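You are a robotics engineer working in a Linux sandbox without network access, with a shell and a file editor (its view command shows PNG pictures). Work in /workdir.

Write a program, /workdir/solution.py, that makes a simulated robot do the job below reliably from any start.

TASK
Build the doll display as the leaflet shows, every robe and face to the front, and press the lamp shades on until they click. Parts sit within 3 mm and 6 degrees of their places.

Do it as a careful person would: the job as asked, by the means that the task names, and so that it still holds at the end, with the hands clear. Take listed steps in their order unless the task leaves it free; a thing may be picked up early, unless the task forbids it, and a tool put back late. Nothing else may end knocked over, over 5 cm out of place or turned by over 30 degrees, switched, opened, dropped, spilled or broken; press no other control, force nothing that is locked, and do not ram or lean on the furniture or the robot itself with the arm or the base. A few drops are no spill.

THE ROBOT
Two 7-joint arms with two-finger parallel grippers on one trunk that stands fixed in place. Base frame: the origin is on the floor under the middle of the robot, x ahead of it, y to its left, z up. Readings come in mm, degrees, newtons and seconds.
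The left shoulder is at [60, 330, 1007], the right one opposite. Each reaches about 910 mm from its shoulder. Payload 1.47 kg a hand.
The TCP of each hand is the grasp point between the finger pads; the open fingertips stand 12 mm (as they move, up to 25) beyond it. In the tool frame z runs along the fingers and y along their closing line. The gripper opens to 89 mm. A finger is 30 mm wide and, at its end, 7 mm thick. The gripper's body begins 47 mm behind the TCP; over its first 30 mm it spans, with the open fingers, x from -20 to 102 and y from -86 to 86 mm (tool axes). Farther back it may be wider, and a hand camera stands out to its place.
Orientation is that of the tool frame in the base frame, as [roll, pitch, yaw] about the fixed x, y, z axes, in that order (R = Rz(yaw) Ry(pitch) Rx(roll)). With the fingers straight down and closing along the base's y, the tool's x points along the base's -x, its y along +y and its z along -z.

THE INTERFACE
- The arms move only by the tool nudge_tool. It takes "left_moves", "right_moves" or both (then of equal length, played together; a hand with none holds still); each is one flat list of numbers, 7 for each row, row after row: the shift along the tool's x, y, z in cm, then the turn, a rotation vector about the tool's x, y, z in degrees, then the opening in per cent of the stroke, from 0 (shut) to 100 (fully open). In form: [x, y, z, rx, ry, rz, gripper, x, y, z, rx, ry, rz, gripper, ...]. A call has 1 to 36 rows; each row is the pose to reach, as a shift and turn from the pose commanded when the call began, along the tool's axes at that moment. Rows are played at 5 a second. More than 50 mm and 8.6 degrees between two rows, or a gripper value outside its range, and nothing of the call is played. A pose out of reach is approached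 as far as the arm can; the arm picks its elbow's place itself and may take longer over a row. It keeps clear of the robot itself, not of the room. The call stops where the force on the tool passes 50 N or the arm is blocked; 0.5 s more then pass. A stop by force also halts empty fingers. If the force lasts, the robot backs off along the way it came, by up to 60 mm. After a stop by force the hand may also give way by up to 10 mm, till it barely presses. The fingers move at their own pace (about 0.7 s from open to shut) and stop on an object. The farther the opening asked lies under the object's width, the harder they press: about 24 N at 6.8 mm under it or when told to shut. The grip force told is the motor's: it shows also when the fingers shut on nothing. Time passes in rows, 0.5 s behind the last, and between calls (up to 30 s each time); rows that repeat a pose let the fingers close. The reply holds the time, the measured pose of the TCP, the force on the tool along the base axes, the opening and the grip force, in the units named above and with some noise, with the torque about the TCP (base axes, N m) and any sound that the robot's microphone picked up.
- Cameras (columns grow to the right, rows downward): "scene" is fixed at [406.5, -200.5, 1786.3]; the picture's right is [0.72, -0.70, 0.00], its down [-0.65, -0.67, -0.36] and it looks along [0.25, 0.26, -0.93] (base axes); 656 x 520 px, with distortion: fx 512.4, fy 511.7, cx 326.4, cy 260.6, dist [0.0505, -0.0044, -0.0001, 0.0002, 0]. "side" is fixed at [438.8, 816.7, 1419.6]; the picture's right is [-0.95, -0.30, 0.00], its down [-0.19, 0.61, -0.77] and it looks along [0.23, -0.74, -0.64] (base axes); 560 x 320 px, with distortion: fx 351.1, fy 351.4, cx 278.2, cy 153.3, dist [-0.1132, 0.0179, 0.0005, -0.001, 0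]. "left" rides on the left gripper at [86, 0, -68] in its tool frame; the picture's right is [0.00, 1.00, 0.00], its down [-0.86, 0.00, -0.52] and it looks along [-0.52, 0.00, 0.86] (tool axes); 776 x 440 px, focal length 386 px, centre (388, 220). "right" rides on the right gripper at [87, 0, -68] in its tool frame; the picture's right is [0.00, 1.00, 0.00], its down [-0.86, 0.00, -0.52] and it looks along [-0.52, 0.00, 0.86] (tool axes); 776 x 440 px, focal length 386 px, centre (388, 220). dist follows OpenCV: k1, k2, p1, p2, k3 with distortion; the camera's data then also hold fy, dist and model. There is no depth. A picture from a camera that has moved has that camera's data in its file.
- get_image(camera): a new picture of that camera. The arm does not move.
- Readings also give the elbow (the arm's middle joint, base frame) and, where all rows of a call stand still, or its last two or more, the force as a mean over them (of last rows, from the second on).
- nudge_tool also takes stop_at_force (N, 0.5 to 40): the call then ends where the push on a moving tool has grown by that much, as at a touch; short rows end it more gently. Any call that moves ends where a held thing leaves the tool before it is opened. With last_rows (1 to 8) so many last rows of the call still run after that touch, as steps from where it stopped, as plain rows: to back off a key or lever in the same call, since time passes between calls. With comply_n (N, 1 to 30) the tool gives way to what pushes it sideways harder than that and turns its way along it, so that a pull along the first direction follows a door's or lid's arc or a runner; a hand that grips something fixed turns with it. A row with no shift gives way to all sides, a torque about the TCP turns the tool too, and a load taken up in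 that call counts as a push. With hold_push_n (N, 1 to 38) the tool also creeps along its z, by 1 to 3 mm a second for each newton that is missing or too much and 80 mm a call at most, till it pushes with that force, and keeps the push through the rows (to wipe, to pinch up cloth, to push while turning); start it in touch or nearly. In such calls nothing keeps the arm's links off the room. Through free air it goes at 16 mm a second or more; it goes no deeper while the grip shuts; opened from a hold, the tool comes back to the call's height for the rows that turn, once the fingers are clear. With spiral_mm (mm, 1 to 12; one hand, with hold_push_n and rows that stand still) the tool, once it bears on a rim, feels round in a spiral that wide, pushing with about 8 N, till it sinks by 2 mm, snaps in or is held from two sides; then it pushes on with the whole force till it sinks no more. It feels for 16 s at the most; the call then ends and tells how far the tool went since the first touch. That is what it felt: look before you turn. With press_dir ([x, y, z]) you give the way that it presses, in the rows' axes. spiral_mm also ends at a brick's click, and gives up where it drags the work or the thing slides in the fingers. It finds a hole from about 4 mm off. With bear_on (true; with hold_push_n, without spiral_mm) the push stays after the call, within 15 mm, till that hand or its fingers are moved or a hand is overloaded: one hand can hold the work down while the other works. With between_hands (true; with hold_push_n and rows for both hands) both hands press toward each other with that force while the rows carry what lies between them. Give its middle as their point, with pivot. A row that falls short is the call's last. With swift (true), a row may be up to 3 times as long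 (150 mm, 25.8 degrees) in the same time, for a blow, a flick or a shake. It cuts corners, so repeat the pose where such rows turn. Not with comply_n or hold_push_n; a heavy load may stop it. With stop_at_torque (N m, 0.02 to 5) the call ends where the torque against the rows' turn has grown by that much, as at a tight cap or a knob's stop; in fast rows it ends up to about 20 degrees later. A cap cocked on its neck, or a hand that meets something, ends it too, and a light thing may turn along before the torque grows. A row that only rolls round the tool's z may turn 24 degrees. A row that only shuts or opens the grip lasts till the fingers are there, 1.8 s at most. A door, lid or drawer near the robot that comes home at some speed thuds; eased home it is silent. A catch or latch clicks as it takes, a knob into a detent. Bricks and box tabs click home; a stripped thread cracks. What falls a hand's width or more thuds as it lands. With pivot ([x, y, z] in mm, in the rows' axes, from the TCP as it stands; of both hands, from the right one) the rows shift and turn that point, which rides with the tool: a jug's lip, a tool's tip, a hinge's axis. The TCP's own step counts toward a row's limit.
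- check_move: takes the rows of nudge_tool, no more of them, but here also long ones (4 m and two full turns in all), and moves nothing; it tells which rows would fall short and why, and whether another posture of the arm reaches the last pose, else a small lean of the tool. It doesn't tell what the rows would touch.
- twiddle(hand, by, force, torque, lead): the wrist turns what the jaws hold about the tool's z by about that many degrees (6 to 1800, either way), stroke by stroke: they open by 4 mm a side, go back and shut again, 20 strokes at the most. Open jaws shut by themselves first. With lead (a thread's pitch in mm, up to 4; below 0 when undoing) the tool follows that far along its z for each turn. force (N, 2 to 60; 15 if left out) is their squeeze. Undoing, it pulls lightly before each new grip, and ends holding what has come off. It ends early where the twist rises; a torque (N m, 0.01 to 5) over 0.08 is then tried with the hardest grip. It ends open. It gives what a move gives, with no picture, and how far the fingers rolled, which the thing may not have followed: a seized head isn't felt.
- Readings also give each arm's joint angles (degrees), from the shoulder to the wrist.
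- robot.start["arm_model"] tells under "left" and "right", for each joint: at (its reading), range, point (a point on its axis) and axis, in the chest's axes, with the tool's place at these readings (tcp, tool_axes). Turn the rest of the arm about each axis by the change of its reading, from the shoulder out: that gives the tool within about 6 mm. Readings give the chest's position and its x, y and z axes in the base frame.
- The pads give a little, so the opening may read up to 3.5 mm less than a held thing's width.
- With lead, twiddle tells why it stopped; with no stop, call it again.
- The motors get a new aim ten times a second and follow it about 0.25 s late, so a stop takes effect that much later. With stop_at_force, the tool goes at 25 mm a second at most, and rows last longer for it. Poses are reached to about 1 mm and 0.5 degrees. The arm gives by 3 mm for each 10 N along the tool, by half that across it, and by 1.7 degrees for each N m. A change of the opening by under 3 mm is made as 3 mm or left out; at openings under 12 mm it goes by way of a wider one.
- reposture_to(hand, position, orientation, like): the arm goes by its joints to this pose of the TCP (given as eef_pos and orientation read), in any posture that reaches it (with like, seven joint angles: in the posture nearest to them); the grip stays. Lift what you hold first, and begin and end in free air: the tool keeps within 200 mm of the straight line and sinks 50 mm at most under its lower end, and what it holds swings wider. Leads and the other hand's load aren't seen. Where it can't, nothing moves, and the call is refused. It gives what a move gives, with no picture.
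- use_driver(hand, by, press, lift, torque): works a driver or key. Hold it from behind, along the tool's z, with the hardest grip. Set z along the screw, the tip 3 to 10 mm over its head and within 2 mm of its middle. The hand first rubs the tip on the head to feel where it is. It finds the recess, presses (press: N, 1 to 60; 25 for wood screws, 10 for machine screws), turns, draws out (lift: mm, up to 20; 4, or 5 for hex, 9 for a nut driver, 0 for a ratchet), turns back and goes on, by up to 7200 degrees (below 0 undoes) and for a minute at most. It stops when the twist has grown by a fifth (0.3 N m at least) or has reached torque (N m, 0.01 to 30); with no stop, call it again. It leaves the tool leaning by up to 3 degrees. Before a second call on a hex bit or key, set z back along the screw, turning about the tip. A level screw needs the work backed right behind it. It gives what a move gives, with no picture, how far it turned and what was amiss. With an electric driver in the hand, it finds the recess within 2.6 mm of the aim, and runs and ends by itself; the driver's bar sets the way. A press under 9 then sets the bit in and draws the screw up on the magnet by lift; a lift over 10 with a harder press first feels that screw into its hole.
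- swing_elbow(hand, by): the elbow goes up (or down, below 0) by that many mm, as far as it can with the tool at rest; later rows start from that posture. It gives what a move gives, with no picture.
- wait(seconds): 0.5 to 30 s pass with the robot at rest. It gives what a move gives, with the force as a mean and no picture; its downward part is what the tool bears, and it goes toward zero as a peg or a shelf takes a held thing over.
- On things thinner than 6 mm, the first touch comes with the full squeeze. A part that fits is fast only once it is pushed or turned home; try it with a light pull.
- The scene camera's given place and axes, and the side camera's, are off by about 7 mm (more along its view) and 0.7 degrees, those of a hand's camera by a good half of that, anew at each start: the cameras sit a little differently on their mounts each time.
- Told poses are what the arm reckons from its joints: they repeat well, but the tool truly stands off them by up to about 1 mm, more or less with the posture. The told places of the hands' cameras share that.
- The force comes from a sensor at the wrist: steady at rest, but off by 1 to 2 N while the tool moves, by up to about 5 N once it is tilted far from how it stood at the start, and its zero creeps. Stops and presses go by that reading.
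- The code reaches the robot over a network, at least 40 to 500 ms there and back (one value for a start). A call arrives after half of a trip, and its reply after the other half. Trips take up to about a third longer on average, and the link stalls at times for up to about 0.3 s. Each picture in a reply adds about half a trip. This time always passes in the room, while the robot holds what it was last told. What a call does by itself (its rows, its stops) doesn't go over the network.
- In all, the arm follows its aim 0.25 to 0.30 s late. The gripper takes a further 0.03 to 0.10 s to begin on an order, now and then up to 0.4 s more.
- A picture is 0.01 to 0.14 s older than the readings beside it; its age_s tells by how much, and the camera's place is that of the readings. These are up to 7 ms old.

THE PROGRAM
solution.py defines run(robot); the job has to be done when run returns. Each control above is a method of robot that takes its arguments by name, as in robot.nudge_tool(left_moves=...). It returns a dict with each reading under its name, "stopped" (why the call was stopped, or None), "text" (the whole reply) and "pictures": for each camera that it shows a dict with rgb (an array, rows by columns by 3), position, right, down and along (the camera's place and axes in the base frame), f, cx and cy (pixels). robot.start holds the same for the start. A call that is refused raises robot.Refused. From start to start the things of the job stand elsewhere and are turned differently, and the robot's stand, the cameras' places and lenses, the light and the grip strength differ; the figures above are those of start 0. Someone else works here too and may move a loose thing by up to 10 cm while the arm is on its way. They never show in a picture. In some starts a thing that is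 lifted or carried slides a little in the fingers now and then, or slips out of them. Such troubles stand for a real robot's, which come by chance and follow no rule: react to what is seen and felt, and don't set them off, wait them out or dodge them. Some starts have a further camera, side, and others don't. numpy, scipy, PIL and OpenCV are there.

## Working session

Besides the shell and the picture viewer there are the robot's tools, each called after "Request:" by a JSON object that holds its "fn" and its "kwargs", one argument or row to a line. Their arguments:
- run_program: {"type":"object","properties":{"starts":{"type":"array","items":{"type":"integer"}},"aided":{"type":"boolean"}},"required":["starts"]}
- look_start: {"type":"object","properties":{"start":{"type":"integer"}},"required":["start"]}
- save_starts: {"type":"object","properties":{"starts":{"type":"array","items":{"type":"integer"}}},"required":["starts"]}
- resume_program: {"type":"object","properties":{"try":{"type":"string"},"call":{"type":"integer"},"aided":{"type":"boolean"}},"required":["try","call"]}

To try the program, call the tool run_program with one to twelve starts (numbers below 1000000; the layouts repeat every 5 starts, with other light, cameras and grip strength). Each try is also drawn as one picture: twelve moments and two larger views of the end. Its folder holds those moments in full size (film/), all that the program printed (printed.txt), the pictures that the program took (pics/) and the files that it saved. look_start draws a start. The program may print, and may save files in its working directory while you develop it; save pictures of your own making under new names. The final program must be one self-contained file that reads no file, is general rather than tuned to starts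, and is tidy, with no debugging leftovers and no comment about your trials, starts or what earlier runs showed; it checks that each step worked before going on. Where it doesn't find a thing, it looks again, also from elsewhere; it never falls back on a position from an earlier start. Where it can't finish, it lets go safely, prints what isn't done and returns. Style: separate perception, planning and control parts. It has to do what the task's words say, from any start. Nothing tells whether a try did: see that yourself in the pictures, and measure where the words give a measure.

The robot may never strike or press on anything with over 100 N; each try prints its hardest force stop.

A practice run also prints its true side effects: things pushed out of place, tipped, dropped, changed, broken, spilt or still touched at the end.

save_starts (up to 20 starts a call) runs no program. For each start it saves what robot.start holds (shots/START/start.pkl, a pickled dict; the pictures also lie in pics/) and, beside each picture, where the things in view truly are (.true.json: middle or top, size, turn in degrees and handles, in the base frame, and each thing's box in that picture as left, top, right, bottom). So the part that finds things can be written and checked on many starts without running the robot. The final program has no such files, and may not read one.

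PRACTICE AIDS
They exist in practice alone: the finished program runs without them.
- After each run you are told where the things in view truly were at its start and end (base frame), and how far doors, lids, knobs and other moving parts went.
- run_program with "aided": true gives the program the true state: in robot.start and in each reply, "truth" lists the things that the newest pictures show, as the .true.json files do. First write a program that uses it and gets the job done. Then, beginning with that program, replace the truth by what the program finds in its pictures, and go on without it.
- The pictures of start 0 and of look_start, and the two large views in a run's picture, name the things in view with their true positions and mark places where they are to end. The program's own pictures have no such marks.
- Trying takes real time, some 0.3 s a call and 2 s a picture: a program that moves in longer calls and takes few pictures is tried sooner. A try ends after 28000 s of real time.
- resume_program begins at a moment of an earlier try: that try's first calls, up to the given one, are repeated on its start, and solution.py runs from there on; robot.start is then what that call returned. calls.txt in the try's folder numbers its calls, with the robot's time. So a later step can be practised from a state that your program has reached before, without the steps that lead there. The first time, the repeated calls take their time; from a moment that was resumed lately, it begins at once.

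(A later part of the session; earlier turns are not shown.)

View /workdir/runs/049_start113/film.png

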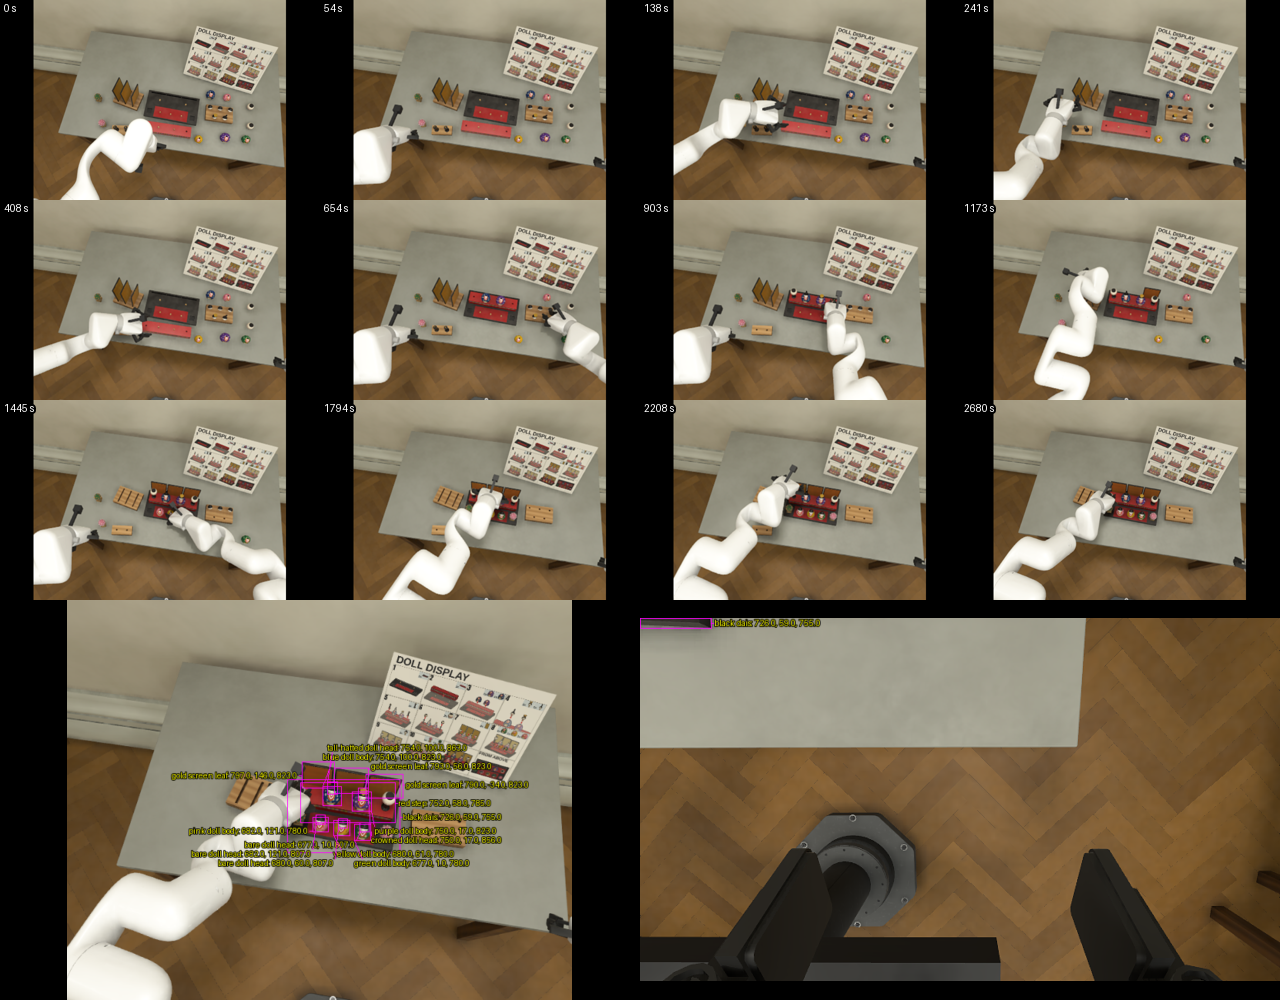

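```bash
cd /workdir && cat dev/g.sh; wc runs/049_start113/log.txt; cut -c1-220 runs/049_start113/log.txt | grep -n -i "trouble\|==\|start \|isn't\|no grip\|met some" | head -80
```

```text
#!/bin/bash
# g.sh run name : the story of one thing
grep -nE "(DROP|plan|PLACED|find|PRINT|RECOVERED|=====|FAILED) $2" runs/$1/log.txt | sed -E 's/\[ *[0-9]+ +[0-9]+ (c[0-9]+)\] */\1 /; s/  +/ /g; s/\[ /[/g; s/ grip .*PINCH/ PINCH/; s/ grip .*//' | awk '!(/plan/ && p==$2){print} {p=$2}' | tail -n +2 | cut -c1-${W:-120} | head -${3:-30}
 1004 17998 94750 runs/049_start113/log.txt
57:[ 425  265 c131] ===== step 1
59:[ 425  265 c131] PRINT step: no grip suits it
112:[ 659  487 c237] ===== step 2
138:[ 721  551 c265] ===== blue body 1
161:[ 771  600 c290] ===== purple body 1
184:[ 818  646 c315] ===== hatted head 1
207:[ 863  688 c337] ===== crowned head 1
230:[ 905  731 c362] ===== right stem 1
253:[ 961  775 c387] ===== left stem 1
276:[1013  823 c413] ===== left shade 1
301:[1081  877 c442] ===== right shade 1
326:[1148  925 c467] ===== right leaf 1
358:[1269 1001 c503] ===== left leaf 1
366:[1288 1017 c511] PRINT left leaf: the fingers met something
403:[1467 1150 c587] ===== left leaf 2
426:[1556 1209 c612] ===== middle leaf 1
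490:[1727 1317 c664] ===== middle leaf 2
503:[1752 1337 c673] ===== middle leaf 3
517:[1784 1358 c683] ===== pink body 1
540:[1851 1405 c709] ===== yellow body 1
563:[1911 1449 c734] ===== green body 1
586:[1972 1493 c759] ===== left bare head 1
609:[2036 1532 c781] ===== middle bare head 1
632:[2096 1575 c806] ===== right bare head 1
655:[2157 1617 c831] ===== green tree 1
678:[2215 1661 c857] ===== pink tree 1
707:[2297 1729 c894] ===== inspect
743:[2471 1763 c919] ===== blue body 2
746:[2494 1797 c922] ===== hatted head 2
749:[2496 1797 c923] ===== crowned head 2
752:[2500 1801 c926] ===== left shade 2
766:[2530 1820 c939] PRINT left shade: the left stem isn't where it was
797:[2708 1940 c1009] ===== left stem 2
822:[2778 1985 c1039] PRINT left stem: the left stem isn't where it was
862:[3041 2200 c1159] ===== left shade 3
876:[3080 2228 c1176] PRINT left shade: the left stem isn't where it was
903:[3271 2343 c1246] ===== left stem 3
948:[3424 2436 c1308] PRINT left stem: the left stem isn't where it was
988:[3698 2652 c1425] ===== left shade 4
1002:[3740 2679 c1442] PRINT left shade: the left stem isn't where it was
```

```bash
cd /workdir && cat src/6_control.py
```

```text
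# ------------------------------------------------------------------------------------------------ control

class Trouble(Exception):
    """Something isn't as planned; the step begins anew after a fresh look."""


def told_camera(picture):
    axes = np.c_[picture['right'], picture['down'], picture['along']]
    return Pose(picture['position'], Rotation.from_matrix(axes).as_matrix())


class Arm:
    """One arm with its gripper and its camera."""

    def __init__(self, robot, hand):
        self.robot, self.hand, self.side = robot, hand, 1 if hand == 'left' else -1
        self.chain, self.opening, self.jaws, self.snapped = Chain(robot.start, hand), OPEN, None, False
        self.note(robot.start)
        self.mount = self.pose.inverse() @ told_camera(robot.start['pictures'][hand])
        self.parking = Pose((450, 400 * self.side, 1080), leaning(0, 20))

    def note(self, reply, aim=None):
        """Takes in the readings. The joints move in steps, so the commanded pose is reckoned mainly from the aim."""
        self.pose = Pose(reply[f'{self.hand}_eef_pos'], rotation('xyz', *reply[f'{self.hand}_orientation']))
        self.width, self.force = reply[f'{self.hand}_width'], np.array(reply[f'{self.hand}_contact_force'])
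        self.joints = np.radians(reply[f'{self.hand}_joint angles'])
        self.snapped |= 'snap' in reply['text']
        reached = aim and not reply['stopped'] and aim.near(self.pose, 2.5, 1)
        self.commanded = aim.toward(self.pose, 0.3) if reached else self.pose
        return reply

    @property
    def gripping(self):
        """Whether the fingers stand as far apart as their load is wide."""
        return abs(self.width - self.jaws.shut) < 4

    def rows(self, poses):
        steps = [self.commanded.inverse() @ pose for pose in poses]
        rows = [[*step.p / 10, *Pose().turn_to(step), 100 * min(1, self.opening / OPEN)] for step in steps]
        return {f'{self.hand}_moves': np.ravel(rows).tolist()}

    def can_follow(self, poses):
        poses = poses[::-1][::1 + len(poses) // 30][::-1]
        try:
            return 'every row is in reach' in self.robot.check_move(**self.rows(poses))['text']
        except self.robot.Refused:
            return False

    def move(self, *goals, pace=30, rest=1, **options):
        """Goes straight from goal to goal, by pace mm a row at most; returns the last reply."""
        poses = [self.commanded]
        for goal in goals:
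            last = poses[-1]
            count = int(max(np.linalg.norm(goal.p - last.p) / pace, np.linalg.norm(last.turn_to(goal)) / 6)) + 1
            poses += [last.toward(goal, (k + 1) / count) for k in range(count)]
        poses = poses[1:] + poses[-1:] * rest
        for first in range(0, len(poses), 36):
            some = poses[first:first + 36]
            try:
                reply = self.note(self.robot.nudge_tool(**self.rows(some), **options), some[-1])
            except self.robot.Refused as refusal:
                raise Trouble(f'a move was refused: {refusal}') from refusal
            if reply['stopped']:
                break
        return reply

    def set_fingers(self, opening):
        self.opening = opening
        self.move(rest=3)

    def swing_to(self, goal, q):
        """Goes to a pose by the joints, into a posture like q; tells whether it could."""
        orientation = Rotation.from_matrix(goal.R).as_euler('xyz', degrees=True).tolist()
        try:
            self.note(self.robot.reposture_to(hand=self.hand, position=goal.p.tolist(), orientation=orientation,
                                              like=np.degrees(q).tolist()), goal)
        except self.robot.Refused:
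            return False
        return True

    def aimed(self, target, distance, heading, tilt):
        """The tool pose from which the camera looks at a point."""
        camera = Pose(R=leaning(heading, tilt)) @ self.mount
        return Pose(target - distance * camera.R[:, 2] - camera.p, leaning(heading, tilt))

    def look(self):
        return View(self.robot.get_image(camera=self.hand)['pictures'][self.hand], self.pose, self.mount, self.width)


class Builder:
    """Carries out the leaflet's steps and checks each of them."""
    # Where the left hand's camera looks to see its half of the table: x, y, distance, heading and tilt.
    STATIONS = [(590, 400, 400, 0, 31), (760, 380, 400, 10, 45), (620, 280, 390, -10, 52), (560, 150, 400, -15, 31),
                (720, 40, 360, -65, 35), (740, 100, 380, 5, 55)]
    SHIFTS = [(0, 0, 0, 0, 0), (30, 50, 0, 25, 0), (-20, -50, 0, -20, 0)]
    # The same for a look at the display, with a point in the dais's frame.
    CLOSE_UPS = [((0, 70, 60), 260, -25, 60), ((0, -10, 60), 260, 0, 62), ((0, -70, 60), 260, 10, 60),
                 ((50, 0, 120), 220, -10, 40)]
    # The left hand's headings and tilts for a close look from several sides, the most telling first.
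    SIDES = [(0, 60), (-75, 55), (0, 25), (60, 55), (-110, 45), (-40, 40), (30, 50), (0, 45), (-40, 65)]
    PROBES = np.r_[np.zeros((2, 3)), ring(1.2, 0, count=4)[:-1], ring(2.2, 0, count=6)[:-1]]

    def __init__(self, robot):
        self.arms, self.scene = [Arm(robot, hand) for hand in ('left', 'right')], Scene()
        self.planner, self.attempts, self.searches = Planner(self.scene, self.arms), Counter(), 0

    # -- moving about

    def glide(self, arm, goal):
        """Takes the tool over the things to a pose, or to as near above it as is clear; tells whether it could."""
        if arm.pose.near(goal, 3, 2):
            return True
        route = next(filter(arm.can_follow, self.planner.routes(arm, goal)), None)
        stopped = route and arm.move(*route)['stopped']
        if stopped:
            raise Trouble(stopped)
        return bool(route)

    def swing(self, arm, goal, posture):
        """Rises clear of everything and goes by the joints to above a pose, ready to come down in a posture."""
        low = arm.pose.p[2] < CRUISE - 10
        if low and not any(self.glide(arm, perch) for perch in self.planner.perches(arm, arm.pose)):
            return
        goal, posture = self.planner.approach(arm, goal, posture)
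        for share in (0.5, 0.3, 0.3):
            if arm.swing_to(goal, posture):
                break
            between = arm.joints + share * (posture - arm.joints)
            arm.swing_to(self.planner.aloft(arm, arm.chain.forward(between)[0]), between)

    def park(self, arm):
        if not arm.pose.near(arm.parking, 20, 10):
            self.swing(arm, arm.parking, None)
            if np.linalg.norm(arm.pose.p - arm.parking.p) > 20:
                self.glide(arm, arm.parking)

    def travel(self, arm, goal, posture=None, below=0):
        """Like glide, from anywhere, with the other arm out of the way.

        It arrives in an agile posture, or one like the given, in which the forearm has room to go so much lower.
        """
        self.park(self.arms[1 - self.arms.index(arm)])
        chain, terrain = arm.chain, Terrain(self.scene.bodies())
        arrival, wanted = chain.follow(arm.joints, goal), chain.follow(posture, goal)
        if wanted is None:
            wanted = chain.solve(goal)
        suits = arrival is not None
        if suits and wanted is not None and np.abs(arrival - wanted).max() > 0.05:
            alike = np.abs(arrival - wanted).max() < 0.25
            agile = posture is None and chain.agility(arrival) > 0.5 * chain.agility(wanted)
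            suits = (alike or agile) and terrain.admits(goal(chain.bulk(arrival)) - below * UP)
        if not (suits and self.glide(arm, goal)):
            self.swing(arm, goal, wanted)
            if not self.glide(arm, goal):
                raise Trouble('the hand found no way')

    # -- looking round

    def visit(self, arm, stations):
        """Pictures from those of the tool poses that the hand can get to."""
        arm.opening, views = OPEN, []
        for station in stations:
            with suppress(Trouble):
                self.travel(arm, station, arm.chain.solve(station))
                arm.move()
                views.append(arm.look())
        return views

    def tour(self, arm):
        """Pictures of a hand's half of the table; each new search takes them from somewhere else."""
        stations = np.add(self.STATIONS, self.SHIFTS[self.searches % 3]) * (1, arm.side, 1, arm.side, 1)
        return self.visit(arm, [arm.aimed(np.array([x, y, TABLE]), *way) for x, y, *way in stations])

    def circle(self, point):
        """Close pictures of the spot under a point from several sides, by the free hand that gets to most of them."""
        def stations(arm):
            poses = [arm.aimed(np.r_[point[:2], TABLE + 25], 250, heading * arm.side, tilt)
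                     for heading, tilt in self.SIDES]
            return [pose for pose in poses if arm.chain.solve(pose) is not None][:4]

        arms = [arm for arm in self.arms if not self.scene.held_by(arm)]
        arm = max(arms, key=lambda arm: len(stations(arm)) + arm.side * point[1] / 500)
        return self.visit(arm, stations(arm))

    def calibrate(self, arm):
        """Finds out how the camera sits on the hand; returns the pictures taken for it."""
        views = self.tour(arm)
        hand_view, dais = fingers_view(views), self.scene.dais
        arm.mount = hand_view.camera
        if self.scene.find(dais, [view.remounted(arm.mount) for view in views]):
            near = self.scene.best_views(dais.shape, dais.pose, [view.remounted(arm.mount) for view in views], 6)
            arm.mount = MountFit(hand_view, dais.shape, dais.pose, near).mount
        return [view.remounted(arm.mount) for view in views]

    def inspect(self):
        """Looks the display over. What bears something and has no front can't have shifted by itself."""
        arm, dais = self.arms[0], self.scene.dais
        views = self.visit(arm, [arm.aimed(dais.pose(point), *way) for point, *way in self.CLOSE_UPS])
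        parts = [part for part in self.scene.parts if part.kind.symmetry == 1 or len(self.scene.stack(part)) == 1]
        for thing in [dais] + parts:
            if not self.scene.confirm(thing, views) and not self.scene.find(thing, views):
                thing.seated = False

    # -- handling

    def sight(self, thing, views, **slack):
        if not self.scene.track(thing, views, **slack):
            self.scene.respin(thing, views)
            if not self.scene.track(thing, views, **slack):
                thing.miss()
                raise Trouble(f"the {thing.name} isn't where it was")
        thing.missed = None

    def check_hold(self, arm, thing):
        if not arm.gripping:
            thing.miss()
            raise Trouble("it isn't in the fingers")

    def plan(self, thing, back=False):
        if back:
            return Transfer(thing.base, None, thing.base.jaws, thing.pose, thing.local.inverse(), *thing.origin)
        transfer = self.planner.transfer(thing)
        if transfer is None:
            raise Trouble('no grip suits it')
        return transfer

    def hover(self, thing):
        """Brings a hand over a thing, ready to take it, and looks at it from there; returns the transfer."""
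        transfer = self.plan(thing)
        for _ in range(3):
            arm, before = transfer.arm, thing.pose
            goal = before @ transfer.grip
            arm.jaws, arm.opening, below = transfer.jaws, transfer.jaws.open, thing.top + 35 - goal.p[2]
            self.travel(arm, goal.shifted(below * UP), transfer.posture, below)
            views = [arm.look()]
            self.scene.respin(thing, views)
            self.sight(thing, views)
            if before.near(thing.pose, 4, 8):
                return transfer
            transfer = self.plan(thing)
        raise Trouble("it can't be made out")

    def grip(self, thing, transfer):
        """Brings the open fingers down round a thing, centres them on it and shuts them."""
        arm, goal = transfer.arm, transfer.taking(thing.pose)
        arm.move(goal.shifted((thing.top + 28 - goal.p[2]) * UP))
        arm.move(goal, pace=5, stop_at_force=3)
        if arm.pose.p[2] > goal.p[2] + 2.5:
            raise Trouble('the fingers met something')
        self.sight(thing, [arm.look()], reach=1.5, rise=0.3)
        arm.move(transfer.taking(thing.pose), rest=3)
        arm.snapped, unloaded = False, arm.force[2]
        arm.set_fingers(0)
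        self.check_hold(arm, thing)
        return unloaded

    def pick(self, thing, transfer):
        """Grips a thing, rights it so that it doesn't bind, and lifts it. The weight tells if its base comes along."""
        arm, unloaded = transfer.arm, self.grip(thing, transfer)
        base, pose = thing.base, thing.pose
        lean = (pose.tilt < 10) * np.degrees(np.cross(UP, pose.R[:, 2]))
        righted = arm.commanded.turned(-lean, pose(thing.kind.entry / 2 * UP))
        thing.origin = base, thing.local
        thing.put(pose, arm)
        reply = arm.move(righted, righted.shifted((thing.kind.entry + 8) * UP), pace=4, rest=3, stop_at_force=15)
        self.check_hold(arm, thing)
        weight = sum(part.kind.weight for part in self.scene.stack(thing))
        if base and (reply['stopped'] or unloaded - arm.force[2] > weight + 0.7):
            arm.move(righted, pace=2, stop_at_force=5)
            arm.set_fingers(arm.jaws.open)
            thing.put(pose, base)
            raise Trouble("it didn't come free")
        thing.clicked = False

    def sight_held(self, arm, thing):
        view = arm.look()
        self.check_hold(arm, thing)
        if not self.scene.track_held(thing, view):
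            self.scene.respin(thing, [view])
            if not self.scene.track_held(thing, view):
                raise Trouble("it can't be made out in the fingers")
        view.riders += self.scene.load(thing, thing.pose)
        return view

    def aim(self, arm, thing, back):
        """Brings a held thing over its place, and looks at both on the way in; returns the transfer."""
        transfer, views = self.plan(thing, back), []
        for _ in range(5):
            below = thing.kind.entry - transfer.sink + 6
            goal = (transfer.target @ transfer.grip).shifted(below * UP)
            self.travel(arm, goal if views else goal.shifted(40 * np.cross(goal.R[:, 1], UP)), below=below)
            if views:
                arm.move(goal, pace=5, stop_at_force=3)
            views.append(self.sight_held(arm, thing))
            if transfer.base and self.scene.in_sight(transfer.base, views):
                self.sight(transfer.base, views)
            transfer = self.plan(thing, back)
            anew = (transfer.target @ transfer.grip).shifted((thing.kind.entry - transfer.sink + 6) * UP)
            distance = np.linalg.norm(anew.p - goal.p) + np.linalg.norm(goal.turn_to(anew))
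            if distance > 40:
                views = []
            elif distance < 6 and len(views) > 1:
                return transfer
        raise Trouble("it can't be lined up with its place")

    def place(self, thing, back=False):
        """Carries a held thing to its place, or back, and sets it down. On meeting a rim it tries again close by."""
        arm = thing.base
        self.sight_held(arm, thing)
        for offset in self.PROBES:
            transfer = self.aim(arm, thing, back)
            if self.insert(arm, thing, (transfer.target @ transfer.grip).shifted(offset), transfer):
                break
        else:
            raise Trouble("it didn't go in")
        self.check_hold(arm, thing)
        thing.put(Pose.upright(thing.home.p, thing.pose.yaw) if transfer.sink > 1 else thing.pose, transfer.base)
        self.release(arm, thing)

    def insert(self, arm, thing, goal, transfer):
        """Lowers a held thing till it bears or may sink; tells whether it entered its seat, and rises again if not.

        One that goes much deeper than its seat has come down beside it.
        """
        entry = thing.kind.entry - transfer.sink
        arm.move(Pose((*goal.p[:2], arm.commanded.p[2]), goal.R), goal.shifted((entry + 4) * UP), pace=3)
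        arm.move(goal.shifted(-12 * UP) if transfer.sink < 1 else goal, pace=1.2, stop_at_force=6)
        height = arm.pose.p[2] - goal.p[2]
        if height < max(2, entry - min(4, thing.kind.entry / 2)) and (height > -5 or transfer.base is None):
            return True
        arm.move(arm.pose.shifted((8 + max(0, entry - height)) * UP), pace=4)
        return False

    def click(self, arm, shade):
        """Pushes a gripped shade down ever harder till it snaps; a little backward, as the tool yields forward."""
        start = arm.commanded
        way = start.R.T @ (0.12 * np.cross(start.R[:, 1], UP) - UP)
        for force in (16, 20, 24, 28):
            if not arm.snapped:
                arm.move(rest=10, hold_push_n=force, press_dir=unit(way).tolist())
        shade.clicked |= arm.snapped
        arm.move(start.shifted(-1.5 * arm.snapped * UP), pace=3)

    def release(self, arm, thing):
        if thing.kind is SHADE and thing.entered:
            self.click(arm, thing)
        self.withdraw(arm, thing)

    def withdraw(self, arm, thing):
        """Opens the fingers, rises and looks how a thing stands."""
        arm.set_fingers(arm.jaws.open)
        arm.move(Pose((*arm.commanded.p[:2], thing.top + 35), arm.commanded.R), pace=10)
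        self.check_stand(thing, [arm.look()])

    def check_stand(self, thing, views):
        """Measures whether a thing leans. A leaf's foot is bound to its slot; its neighbours may have been brushed."""
        if thing.kind is not LEAF or thing.base is None:
            return self.sight(thing, views, lean=3)
        self.sight(thing, views, reach=0.5, rise=0.05)
        for other in self.scene.parts:
            if other.kind is LEAF and other.entered and 0 < np.linalg.norm(other.pose.p - thing.pose.p) < 100:
                self.scene.track(other, views, reach=0.2, rise=0.05)

    def touch_up(self, thing):
        """With shut fingers, pushes a tipped leaf's top back over its foot, or presses a part that sticks home."""
        upper = max(self.scene.stack(thing), key=lambda part: part.top)
        crest, aimed = upper.shape.height * UP, upper.home(upper.shape.height * UP)
        arm, posture, touch = self.planner.touch(aimed)
        arm.jaws, arm.opening = upper.kind.jaws, upper.kind.jaws.open
        self.travel(arm, touch.shifted(30 * UP), posture, 30)
        self.check_stand(thing, [arm.look()])
        if thing.done and thing.pose.tilt < UPRIGHT / 2:
            return
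        arm.set_fingers(0)
        if thing.kind is LEAF and thing.seated:
            overhang = (thing.pose(crest) - thing.home(crest)) * (1, 1, 0)
            end = touch.shifted(thing.home(crest) - aimed + 8 * unit(overhang) - 4 * UP)
            start = end.shifted(overhang + 4 * unit(overhang))
            arm.move(start.shifted(30 * UP), start, pace=5, stop_at_force=4)
            arm.move(end, pace=0.8, rest=3, stop_at_force=4)
        else:
            touch = touch.shifted(upper.pose(crest) - aimed)
            arm.move(touch.shifted(25 * UP), touch.shifted(-(thing.kind.entry + 6) * UP), pace=1.5, stop_at_force=4)
        arm.move(arm.commanded.shifted(30 * UP), pace=5)
        thing.put(Pose.upright(thing.home.p, thing.pose.yaw), thing.base)
        self.withdraw(arm, thing)

    def put_back(self, thing):
        """Returns a held thing to where it was taken from; by feel alone if it can't be done by sight."""
        with suppress(Trouble):
            self.place(thing, back=True)
        if thing.held:
            arm, transfer = thing.base, self.plan(thing, back=True)
            goal = transfer.target @ transfer.grip
            self.travel(arm, goal.shifted(30 * UP))
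            arm.move(goal.shifted(-15 * UP), pace=1.5, stop_at_force=5)
            thing.put(thing.pose, transfer.base)
            self.withdraw(arm, thing)

    # -- the job

    def next_part(self):
        """The first part that isn't done. One that is in its seat and just doesn't get any better is passed over."""
        undone = [thing for thing in self.scene.parts if not thing.done]
        return next((thing for thing in undone if not thing.entered or self.attempts[thing] < 9), None)

    def advance(self, thing):
        """Does what a part needs next."""
        for other in self.scene.parts:
            if other.held and other is not thing:
                self.put_back(other)
        for needed in thing, thing.support:
            if not needed.known:
                raise Trouble(f"the {needed.name} wasn't seen")
        if thing.held:
            return self.place(thing) if self.attempts[thing] % 3 else self.put_back(thing)
        if thing.entered and thing.kind is not SHADE and (not thing.seated or thing.pose.tilt > UPRIGHT):
            return self.touch_up(thing)
        transfer = self.hover(thing)
        if thing.done:
            return
        if thing.entered and thing.kind is SHADE:
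            self.grip(thing, transfer)
            return self.release(transfer.arm, thing)
        self.pick(thing, transfer)
        self.place(thing)

    def recover(self, thing):
        """Takes the hands clear and looks at everything anew. Unless the thing slipped, it gets another grip."""
        for arm in self.arms:
            held = self.scene.held_by(arm)
            if held and not arm.gripping:
                held.miss()
            if not self.scene.held_by(arm):
                arm.set_fingers(min(OPEN, arm.width + 8) if arm.opening == 0 else arm.opening)
                arm.move(arm.commanded.shifted(np.clip(TABLE + 130 - arm.pose.p[2], 0, 60) * UP), pace=5,
                         stop_at_force=8)
        if thing.known:
            self.planner.shun()
        self.survey([view for arm in self.arms if not self.scene.held_by(arm) for view in self.tour(arm)])
        self.searches += 1

    def survey(self, views):
        """Brings the scene up to date, with close looks at where things were missed and at those that lie about."""
        missed = {thing: thing.missed for thing in self.scene.parts if thing.missed is not None}
        views = views + [view for point in missed.values() for view in self.circle(point)]
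        self.scene.update(views)
        for thing in self.scene.parts:
            fallen = thing.known and thing.base is None and not thing.seated
            if fallen and np.linalg.norm(thing.middle - missed.get(thing, 0)) > 60:
                self.scene.find(thing, views + self.circle(thing.middle))

    def begin(self):
        self.survey([view for arm in self.arms for view in self.calibrate(arm)])

    def assemble(self):
        """Works through the leaflet; tells whether it got to the end."""
        while thing := self.next_part():
            if self.attempts[thing] >= 14:
                return False
            self.attempts[thing] += 1
            try:
                self.advance(thing)
            except Trouble as trouble:
                print(f'{thing.name}: {trouble}')
                with suppress(Trouble):
                    self.recover(thing)
        return True

    def build(self):
        self.begin()
        for _ in range(3):
            if not self.assemble():
                break
            self.inspect()
            if not self.next_part():
                break
        for thing in self.scene.parts:
            if thing.held:
                with suppress(Trouble):
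                    self.put_back(thing)
            if not thing.done:
                print(f'Not done: {thing.name}')
        for arm in self.arms:
            with suppress(Trouble):
                self.park(arm)


def run(robot):
    Builder(robot).build()
```

```bash
cd /workdir && sed -n '253,300p' runs/049_start113/log.txt | cut -c1-170; echo ......; sed -n '326,366p' runs/049_start113/log.txt | cut -c1-170
```

```text
[ 961  775 c387] ===== left stem 1
[ 961  775 c387]   plan left stem left (-29,30) (-12,30) step [757.8 167.2 787. ] 24.2 grip [-14.8  10.7  51.6] [180. -30. -36.] 
[ 972  789 c394]   look 82 l [531.8 349.9 856.9] (-29,30) w33.5 ag63
[ 972  789 c394]   fit left stem  [82] OK 0.99/77 d [1.6 3.3 1. ] [-0.  0.  0.] at [549.2 344.  750. ] [-0.   0.   7.4] 
[ 977  794 c397]   look 83 l [533.1 352.5 800.5] (-28,30) w33.5 ag66
[ 977  794 c397]   fit left stem  [83] OK 0.96/105 d [-0.4  0.4  0. ] [-0. -0.  0.] at [548.9 344.5 749. ] [-0.  -0.   7.4] 
[ 979  798 c399]    fingers 0 w12.0 [532.8 353.8 800.3] F [-0.4 -0.3 -0.6]
[ 982  801 c400]   lifted [-0.4 -0.4 -0.8]
[ 983  801 c401]   look 84 l [532.7 353.5 821.4] (-28,30) w12.0 ag65
[ 983  801 c401]   fit left stem held [84] OK 0.97/119 d [0.2 0.2 1.4] [-0.4  0.4 -0. ] at [549.  344.4 771.5] [-0.4  0.4  7.4] 
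[ 988  806 c404]   look 85 l [700.2 177.7 863.2] (-12,30) w12.0 ag72
[ 988  806 c404]   fit left stem held [85] OK 1.00/120 d [-0.  -0.2  0.6] [-0.2  0.1  0. ] at [718.2 173.9 812.5] [-0.1  0.1 23.8] 
[ 988  806 c404]   fit step  [85] OK 0.91/124 d [2.3 3.8 0.6] [-0.  -0.   0.8] at [754.6  61.1 760.6] [-0.  -0.  -2.1] 
[ 995  811 c408]   look 86 l [741.  173.9 857.4] (-11,30) w12.0 ag85
[ 995  811 c408]   fit left stem held [86] OK 0.99/119 d [0.2 0.  0.6] [ 0.  -0.1  0. ] at [759.3 170.8 806.8] [ 0.1 -0.3 25. ] 
[ 995  811 c408]   fit step  [85, 86] OK 0.82/205 d [0.4 0.  0.5] [-0.   0.   0.2] at [755.   61.1 760.5] [-0.   0.  -1.9] 
[ 995  811 c408]   insert left stem goal [740.6 174.3 838.3] sink 0.0
[1008  819 c410]    nudge l 26 {'stop_at_force': 6} [740.6 174.4 837.4] F [-0.4 -0.2  0.1]  w12.0 stopped in row 21 (left hand): FORCE; the commanded pose now lies on the
[1008  819 c410]   inserted, tool-goal [-0.   0.1 -0.9] F [-0.4 -0.2  0.1]
[1010  821 c411]    fingers 33 w32.8 [740.7 174.3 837.4] F [-0.3 -0.3 -0.4]
[1013  823 c413]   look 87 l [740.1 174.  893.4] (-11,30) w32.8 ag90
[1013  823 c413]   fit left stem  [87] OK 0.97/76 d [-0.  -0.7  1.3] [-0.4  0.1 -0. ] at [758.4 170.5 787.4] [-0.2  0.3 25. ] 
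[1013  823 c413]   PLACED left stem seated True turn 0.0
[1013  823 c413] ===== left shade 1
[1014  823 c413]   plan left shade right (0,45) (25,45) left stem [758.4 170.5 850. ] 88.1 grip [-2.8  5.4 31.7] [180. -45. -63.] 
[1024  835 c420]   look 88 r [ 672.8 -380.6  814.4] (0,45) w44.0 ag56
[1024  835 c420]   fit left shade  [88] OK 1.00/158 d [ 0.7 -0.2 -0. ] [0. 0. 0.] at [ 679.9 -381.2  740. ] [ 0.   0.  62.8] 
[1028  839 c423]   look 89 r [ 673.9 -381.1  771.8] (0,45) w44.0 ag71
[1028  839 c423]   fit left shade  [89] OK 0.98/216 d [ 0.2  0.  -0. ] [-0.  0. -0.] at [ 680.1 -381.2  740. ] [-0.   0.  62.8] 
[1031  843 c425]    fingers 0 w34.5 [ 673.8 -381.   771.7] F [ 1.1 -0.7  0.5]
[1034  846 c426]   lifted [ 1.1 -0.8  0.5]
[1035  846 c427]   look 90 r [ 674.3 -381.5  789.2] (0,45) w34.5 ag64
[1035  846 c427]   fit left shade held [90] OK 0.98/189 d [-0.1  0.2 -0.3] [ 0.1 -0.2 -0. ] at [ 680.5 -381.5  757.2] [ 0.1 -0.2 62.8] 
[1045  854 c430]   look 91 r [717.3 150.8 897.4] (25,45) w34.5 ag88
[1045  854 c430]   fit left shade held [91] OK 0.99/191 d [-0.1 -0.   0.1] [0.4 0.1 0. ] at [722.7 153.3 865.5] [ 0.6  0.1 88. ] 
[1045  854 c430]   fit left stem  [91] OK 1.00/54 d [-1.2 -3.4 -0.6] [-0. -0.  0.] at [757.2 167.2 786.4] [-0. -0. -2.] 
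[1051  858 c434]   look 92 r [752.1 164.6 897.1] (25,45) w34.5 ag61
[1051  858 c434]   fit left shade held [92] OK 0.96/186 d [-0.  -0.   0.2] [0.2 0.1 0. ] at [757.7 167.1 865.4] [ 0.3  0.1 88.1] 
[1051  858 c434]   fit left stem  [91, 92] OK 1.00/54 d [-0.1 -0.1 -0. ] [-0. -0. -0.] at [757.1 167.1 787. ] [-0. -0. -2.] 
[1051  858 c434]   insert left shade goal [751.3 164.5 881.9] sink 0.0
[1061  865 c436]    nudge r 23 {'stop_at_force': 6} [751.5 164.9 882.6] F [ 1.2 -0.8  1.6]  w34.5 stopped in row 18 (right hand): FORCE; the commanded pose now lies on th
[1061  865 c436]   inserted, tool-goal [0.2 0.4 0.7] F [ 1.2 -0.8  1.6]
[1068  868 c437]    nudge r 10 {'hold_push_n': 16} [750.7 164.8 881.7] F [ 1.3 -1.2 15.4]  w34.5 
[1074  871 c438]    nudge r 10 {'hold_push_n': 20} [751.2 164.9 881. ] F [ 0.2 -2.5 20.2]  w34.5 heard: snap
[1079  875 c440]    fingers 44 w44.5 [752.1 165.1 880.6] F [ 1.1 -1.   0.6]
[1081  877 c442]   look 93 r [750.2 163.2 895.6] (25,44) w44.5 ag59
[1081  877 c442]   fit left shade  [93] OK 0.93/182 d [ 0.3  0.2 -0.1] [-0.2 -0.  -0.1] at [757.7 167.7 850.6] [-0.4 -0.  88. ] 
[1081  877 c442]   PLACED left shade seated True turn 0.0
......
[1148  925 c467] ===== right leaf 1
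[1148  925 c467]   plan right leaf left (78,42) (-2,45) dais [790.2 -33.4 746. ] -1.9 grip [  1.7   0.  152.6] [180. -45.   0.] 
[1160  937 c474]   look 100 l [746.6 329.7 939.8] (78,42) w88.5 ag63
[1161  937 c474]   fit right leaf  [100] OK 0.94/296 d [-0.9 -1.6 -2. ] [-0.   0.  -0.2] at [744.  318.6 744. ] [-0.   3.  77.9] 
[1166  942 c477]   look 101 l [745.9 328.1 898.2] (78,42) w88.5 ag67
[1166  942 c477]   fit right leaf  [101] OK 0.87/398 d [-0.1  1.2 -3.4] [-0.  -0.4 -0. ] at [743.9 319.8 742.6] [-0.   2.7 77.9] 
[1170  946 c479]    fingers 0 w86.0 [745.9 328.2 898.7] F [-0.2  0.1 -0.4]
[1175  949 c480]   lifted [-0.3  0.1 -1.1]
[1176  949 c481]   look 102 l [744.5 321.8 920.5] (78,45) w86.0 ag66
[1176  949 c481]   fit right leaf held [102] OK 0.80/469 d [-0.2 -1.  -0.8] [-0.   0.7  0. ] at [743.8 319.7 766.8] [-0.   0.6 77.9] 
[1192  958 c484]   look 103 l [ 751.9  -32.7 1051.1] (-2,45) w86.0 ag76
[1193  958 c484]   fit right leaf held [103] OK 0.80/445 d [ 0.  -0.4 -3.2] [ 0.  -0.2 -0.1] at [751.4 -33.5 894.2] [-0.2 -0.2 -2. ] 
[1193  958 c484]   fit dais  [103] OK 0.85/128 d [ 0.9  0.2 -0.2] [ 0.  0. -0.] at [726.1  59.  739.8] [ 0.   0.  -1.9] 
[1209  968 c488]   look 104 l [793.1 -32.7 923.5] (-2,45) w86.0 ag73
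[1209  968 c488]   fit right leaf held [104] OK 0.79/412 d [0.2 0.3 0.5] [ 0. -0.  0.] at [792.2 -32.8 767.1] [-0.  -0.1 -1.7] 
[1210  968 c488]   fit dais  [103, 104] OK 0.72/195 d [ 0.8 -0.2 -1. ] [-0.  0. -0.] at [726.9  58.8 739. ] [-0.   0.  -1.9] 
[1210  968 c488]   insert right leaf goal [793.  -33.5 902.9] sink 0.0
[1217  974 c490]    nudge l 27 {'stop_at_force': 6} [793.4 -33.3 914.3] F [-0.1  0.3  0.7]  w86.0 stopped in row 13 (left hand): FORCE; the commanded pose now lies on the
[1220  976 c491]   inserted, tool-goal [ 0.4 -0.1 21.8] F [-0.7  0.1 -0.8]
[1226  980 c494]   look 105 l [ 752.6  -31.7 1053.9] (-2,45) w86.0 ag75
[1226  980 c494]   fit right leaf held [105] OK 0.79/440 d [-0.7 -0.4 -0.7] [ 0.   0.2 -0. ] at [750.5 -31.  896.3] [ 0.4  0.4 -2.3] 
[1226  980 c494]   fit dais  [105] OK 0.83/128 d [-0.7  0.4 -0. ] [-0. -0.  0.] at [726.2  59.2 740. ] [-0.  -0.  -1.9] 
[1238  989 c498]   look 106 l [792.2 -32.7 923.5] (-2,45) w86.0 ag73
[1239  989 c498]   fit right leaf held [106] OK 0.80/415 d [0.1 0.3 0.2] [ 0. -0.  0.] at [791.3 -32.6 766.1] [ 0.1 -0.1 -2.1] 
[1239  989 c498]   fit dais  [105, 106] OK 0.75/211 d [ 0.2 -0.1 -2. ] [-0.  0. -0.] at [726.4  59.2 738. ] [-0.   0.  -1.9] 
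[1239  989 c498]   insert right leaf goal [792.5 -32.9 903.6] sink 0.0
[1255  998 c500]    nudge l 26 {'stop_at_force': 6} [793.  -32.3 900.6] F [-0.2  2.4  0.8]  w86.0 stopped in row 23 (left hand): FORCE; the commanded pose now lies on the
[1255  998 c500]   inserted, tool-goal [ 0.5  0.6 -3. ] F [-0.2  2.4  0.8]
[1260  999 c501]    fingers 88.8 w88.8 [792.9 -32.9 900.7] F [-0.4  0.5 -0.5]
[1269 1001 c503]   look 107 l [792.7 -33.4 932.8] (-2,45) w88.8 ag73
[1269 1001 c503]   fit right leaf  [107] OK 0.68/239 d [-0.   0.7  0. ] [-0.   0.2  0. ] at [792.3 -30.9 743. ] [ 0.3 -0.  -1.9] 
[1269 1001 c503]   PLACED right leaf seated True turn -0.0
[1269 1001 c503] ===== left leaf 1
[1270 1001 c503]   plan left leaf left (78,39) (-2,40) dais [798.4 149.  746. ] 178.1 grip [ -2.5   0.  152.4] [180. -40. 180.] 
[1278 1009 c506]   look 108 l [754.5 373.4 948.5] (78,39) w88.8 ag63
[1278 1009 c506]   fit left leaf  [108] OK 0.58/213 d [ 3.7 -5.9  1.2] [-0.  -3.   0.3] at [760.5 362.8 759.5] [   1.    -3.7 -102. ] 
[1278 1009 c506]   plan left leaf left (78,36) (-2,40) dais [798.4 149.  746. ] 178.1 grip [ -2.5   0.  152.4] [180. -40. 180.] 
[1283 1012 c509]   look 109 l [760.1 375.  949.6] (78,36) w88.8 ag58
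[1283 1012 c509]   fit left leaf  [109] OK 0.56/208 d [ 0.6 -1.6  0.2] [-0.  -0.6  0. ] at [761.1 361.2 759.7] [   1.    -4.4 -102. ] 
[1288 1017 c511]    nudge l 8 {'stop_at_force': 3} [761.2 375.3 918. ] F [-0.6  0.3  0.3]  w88.8 stopped in row 7 (left hand): FORCE; the commanded pose now lies on the r
[1288 1017 c511] PRINT left leaf: the fingers met something
```

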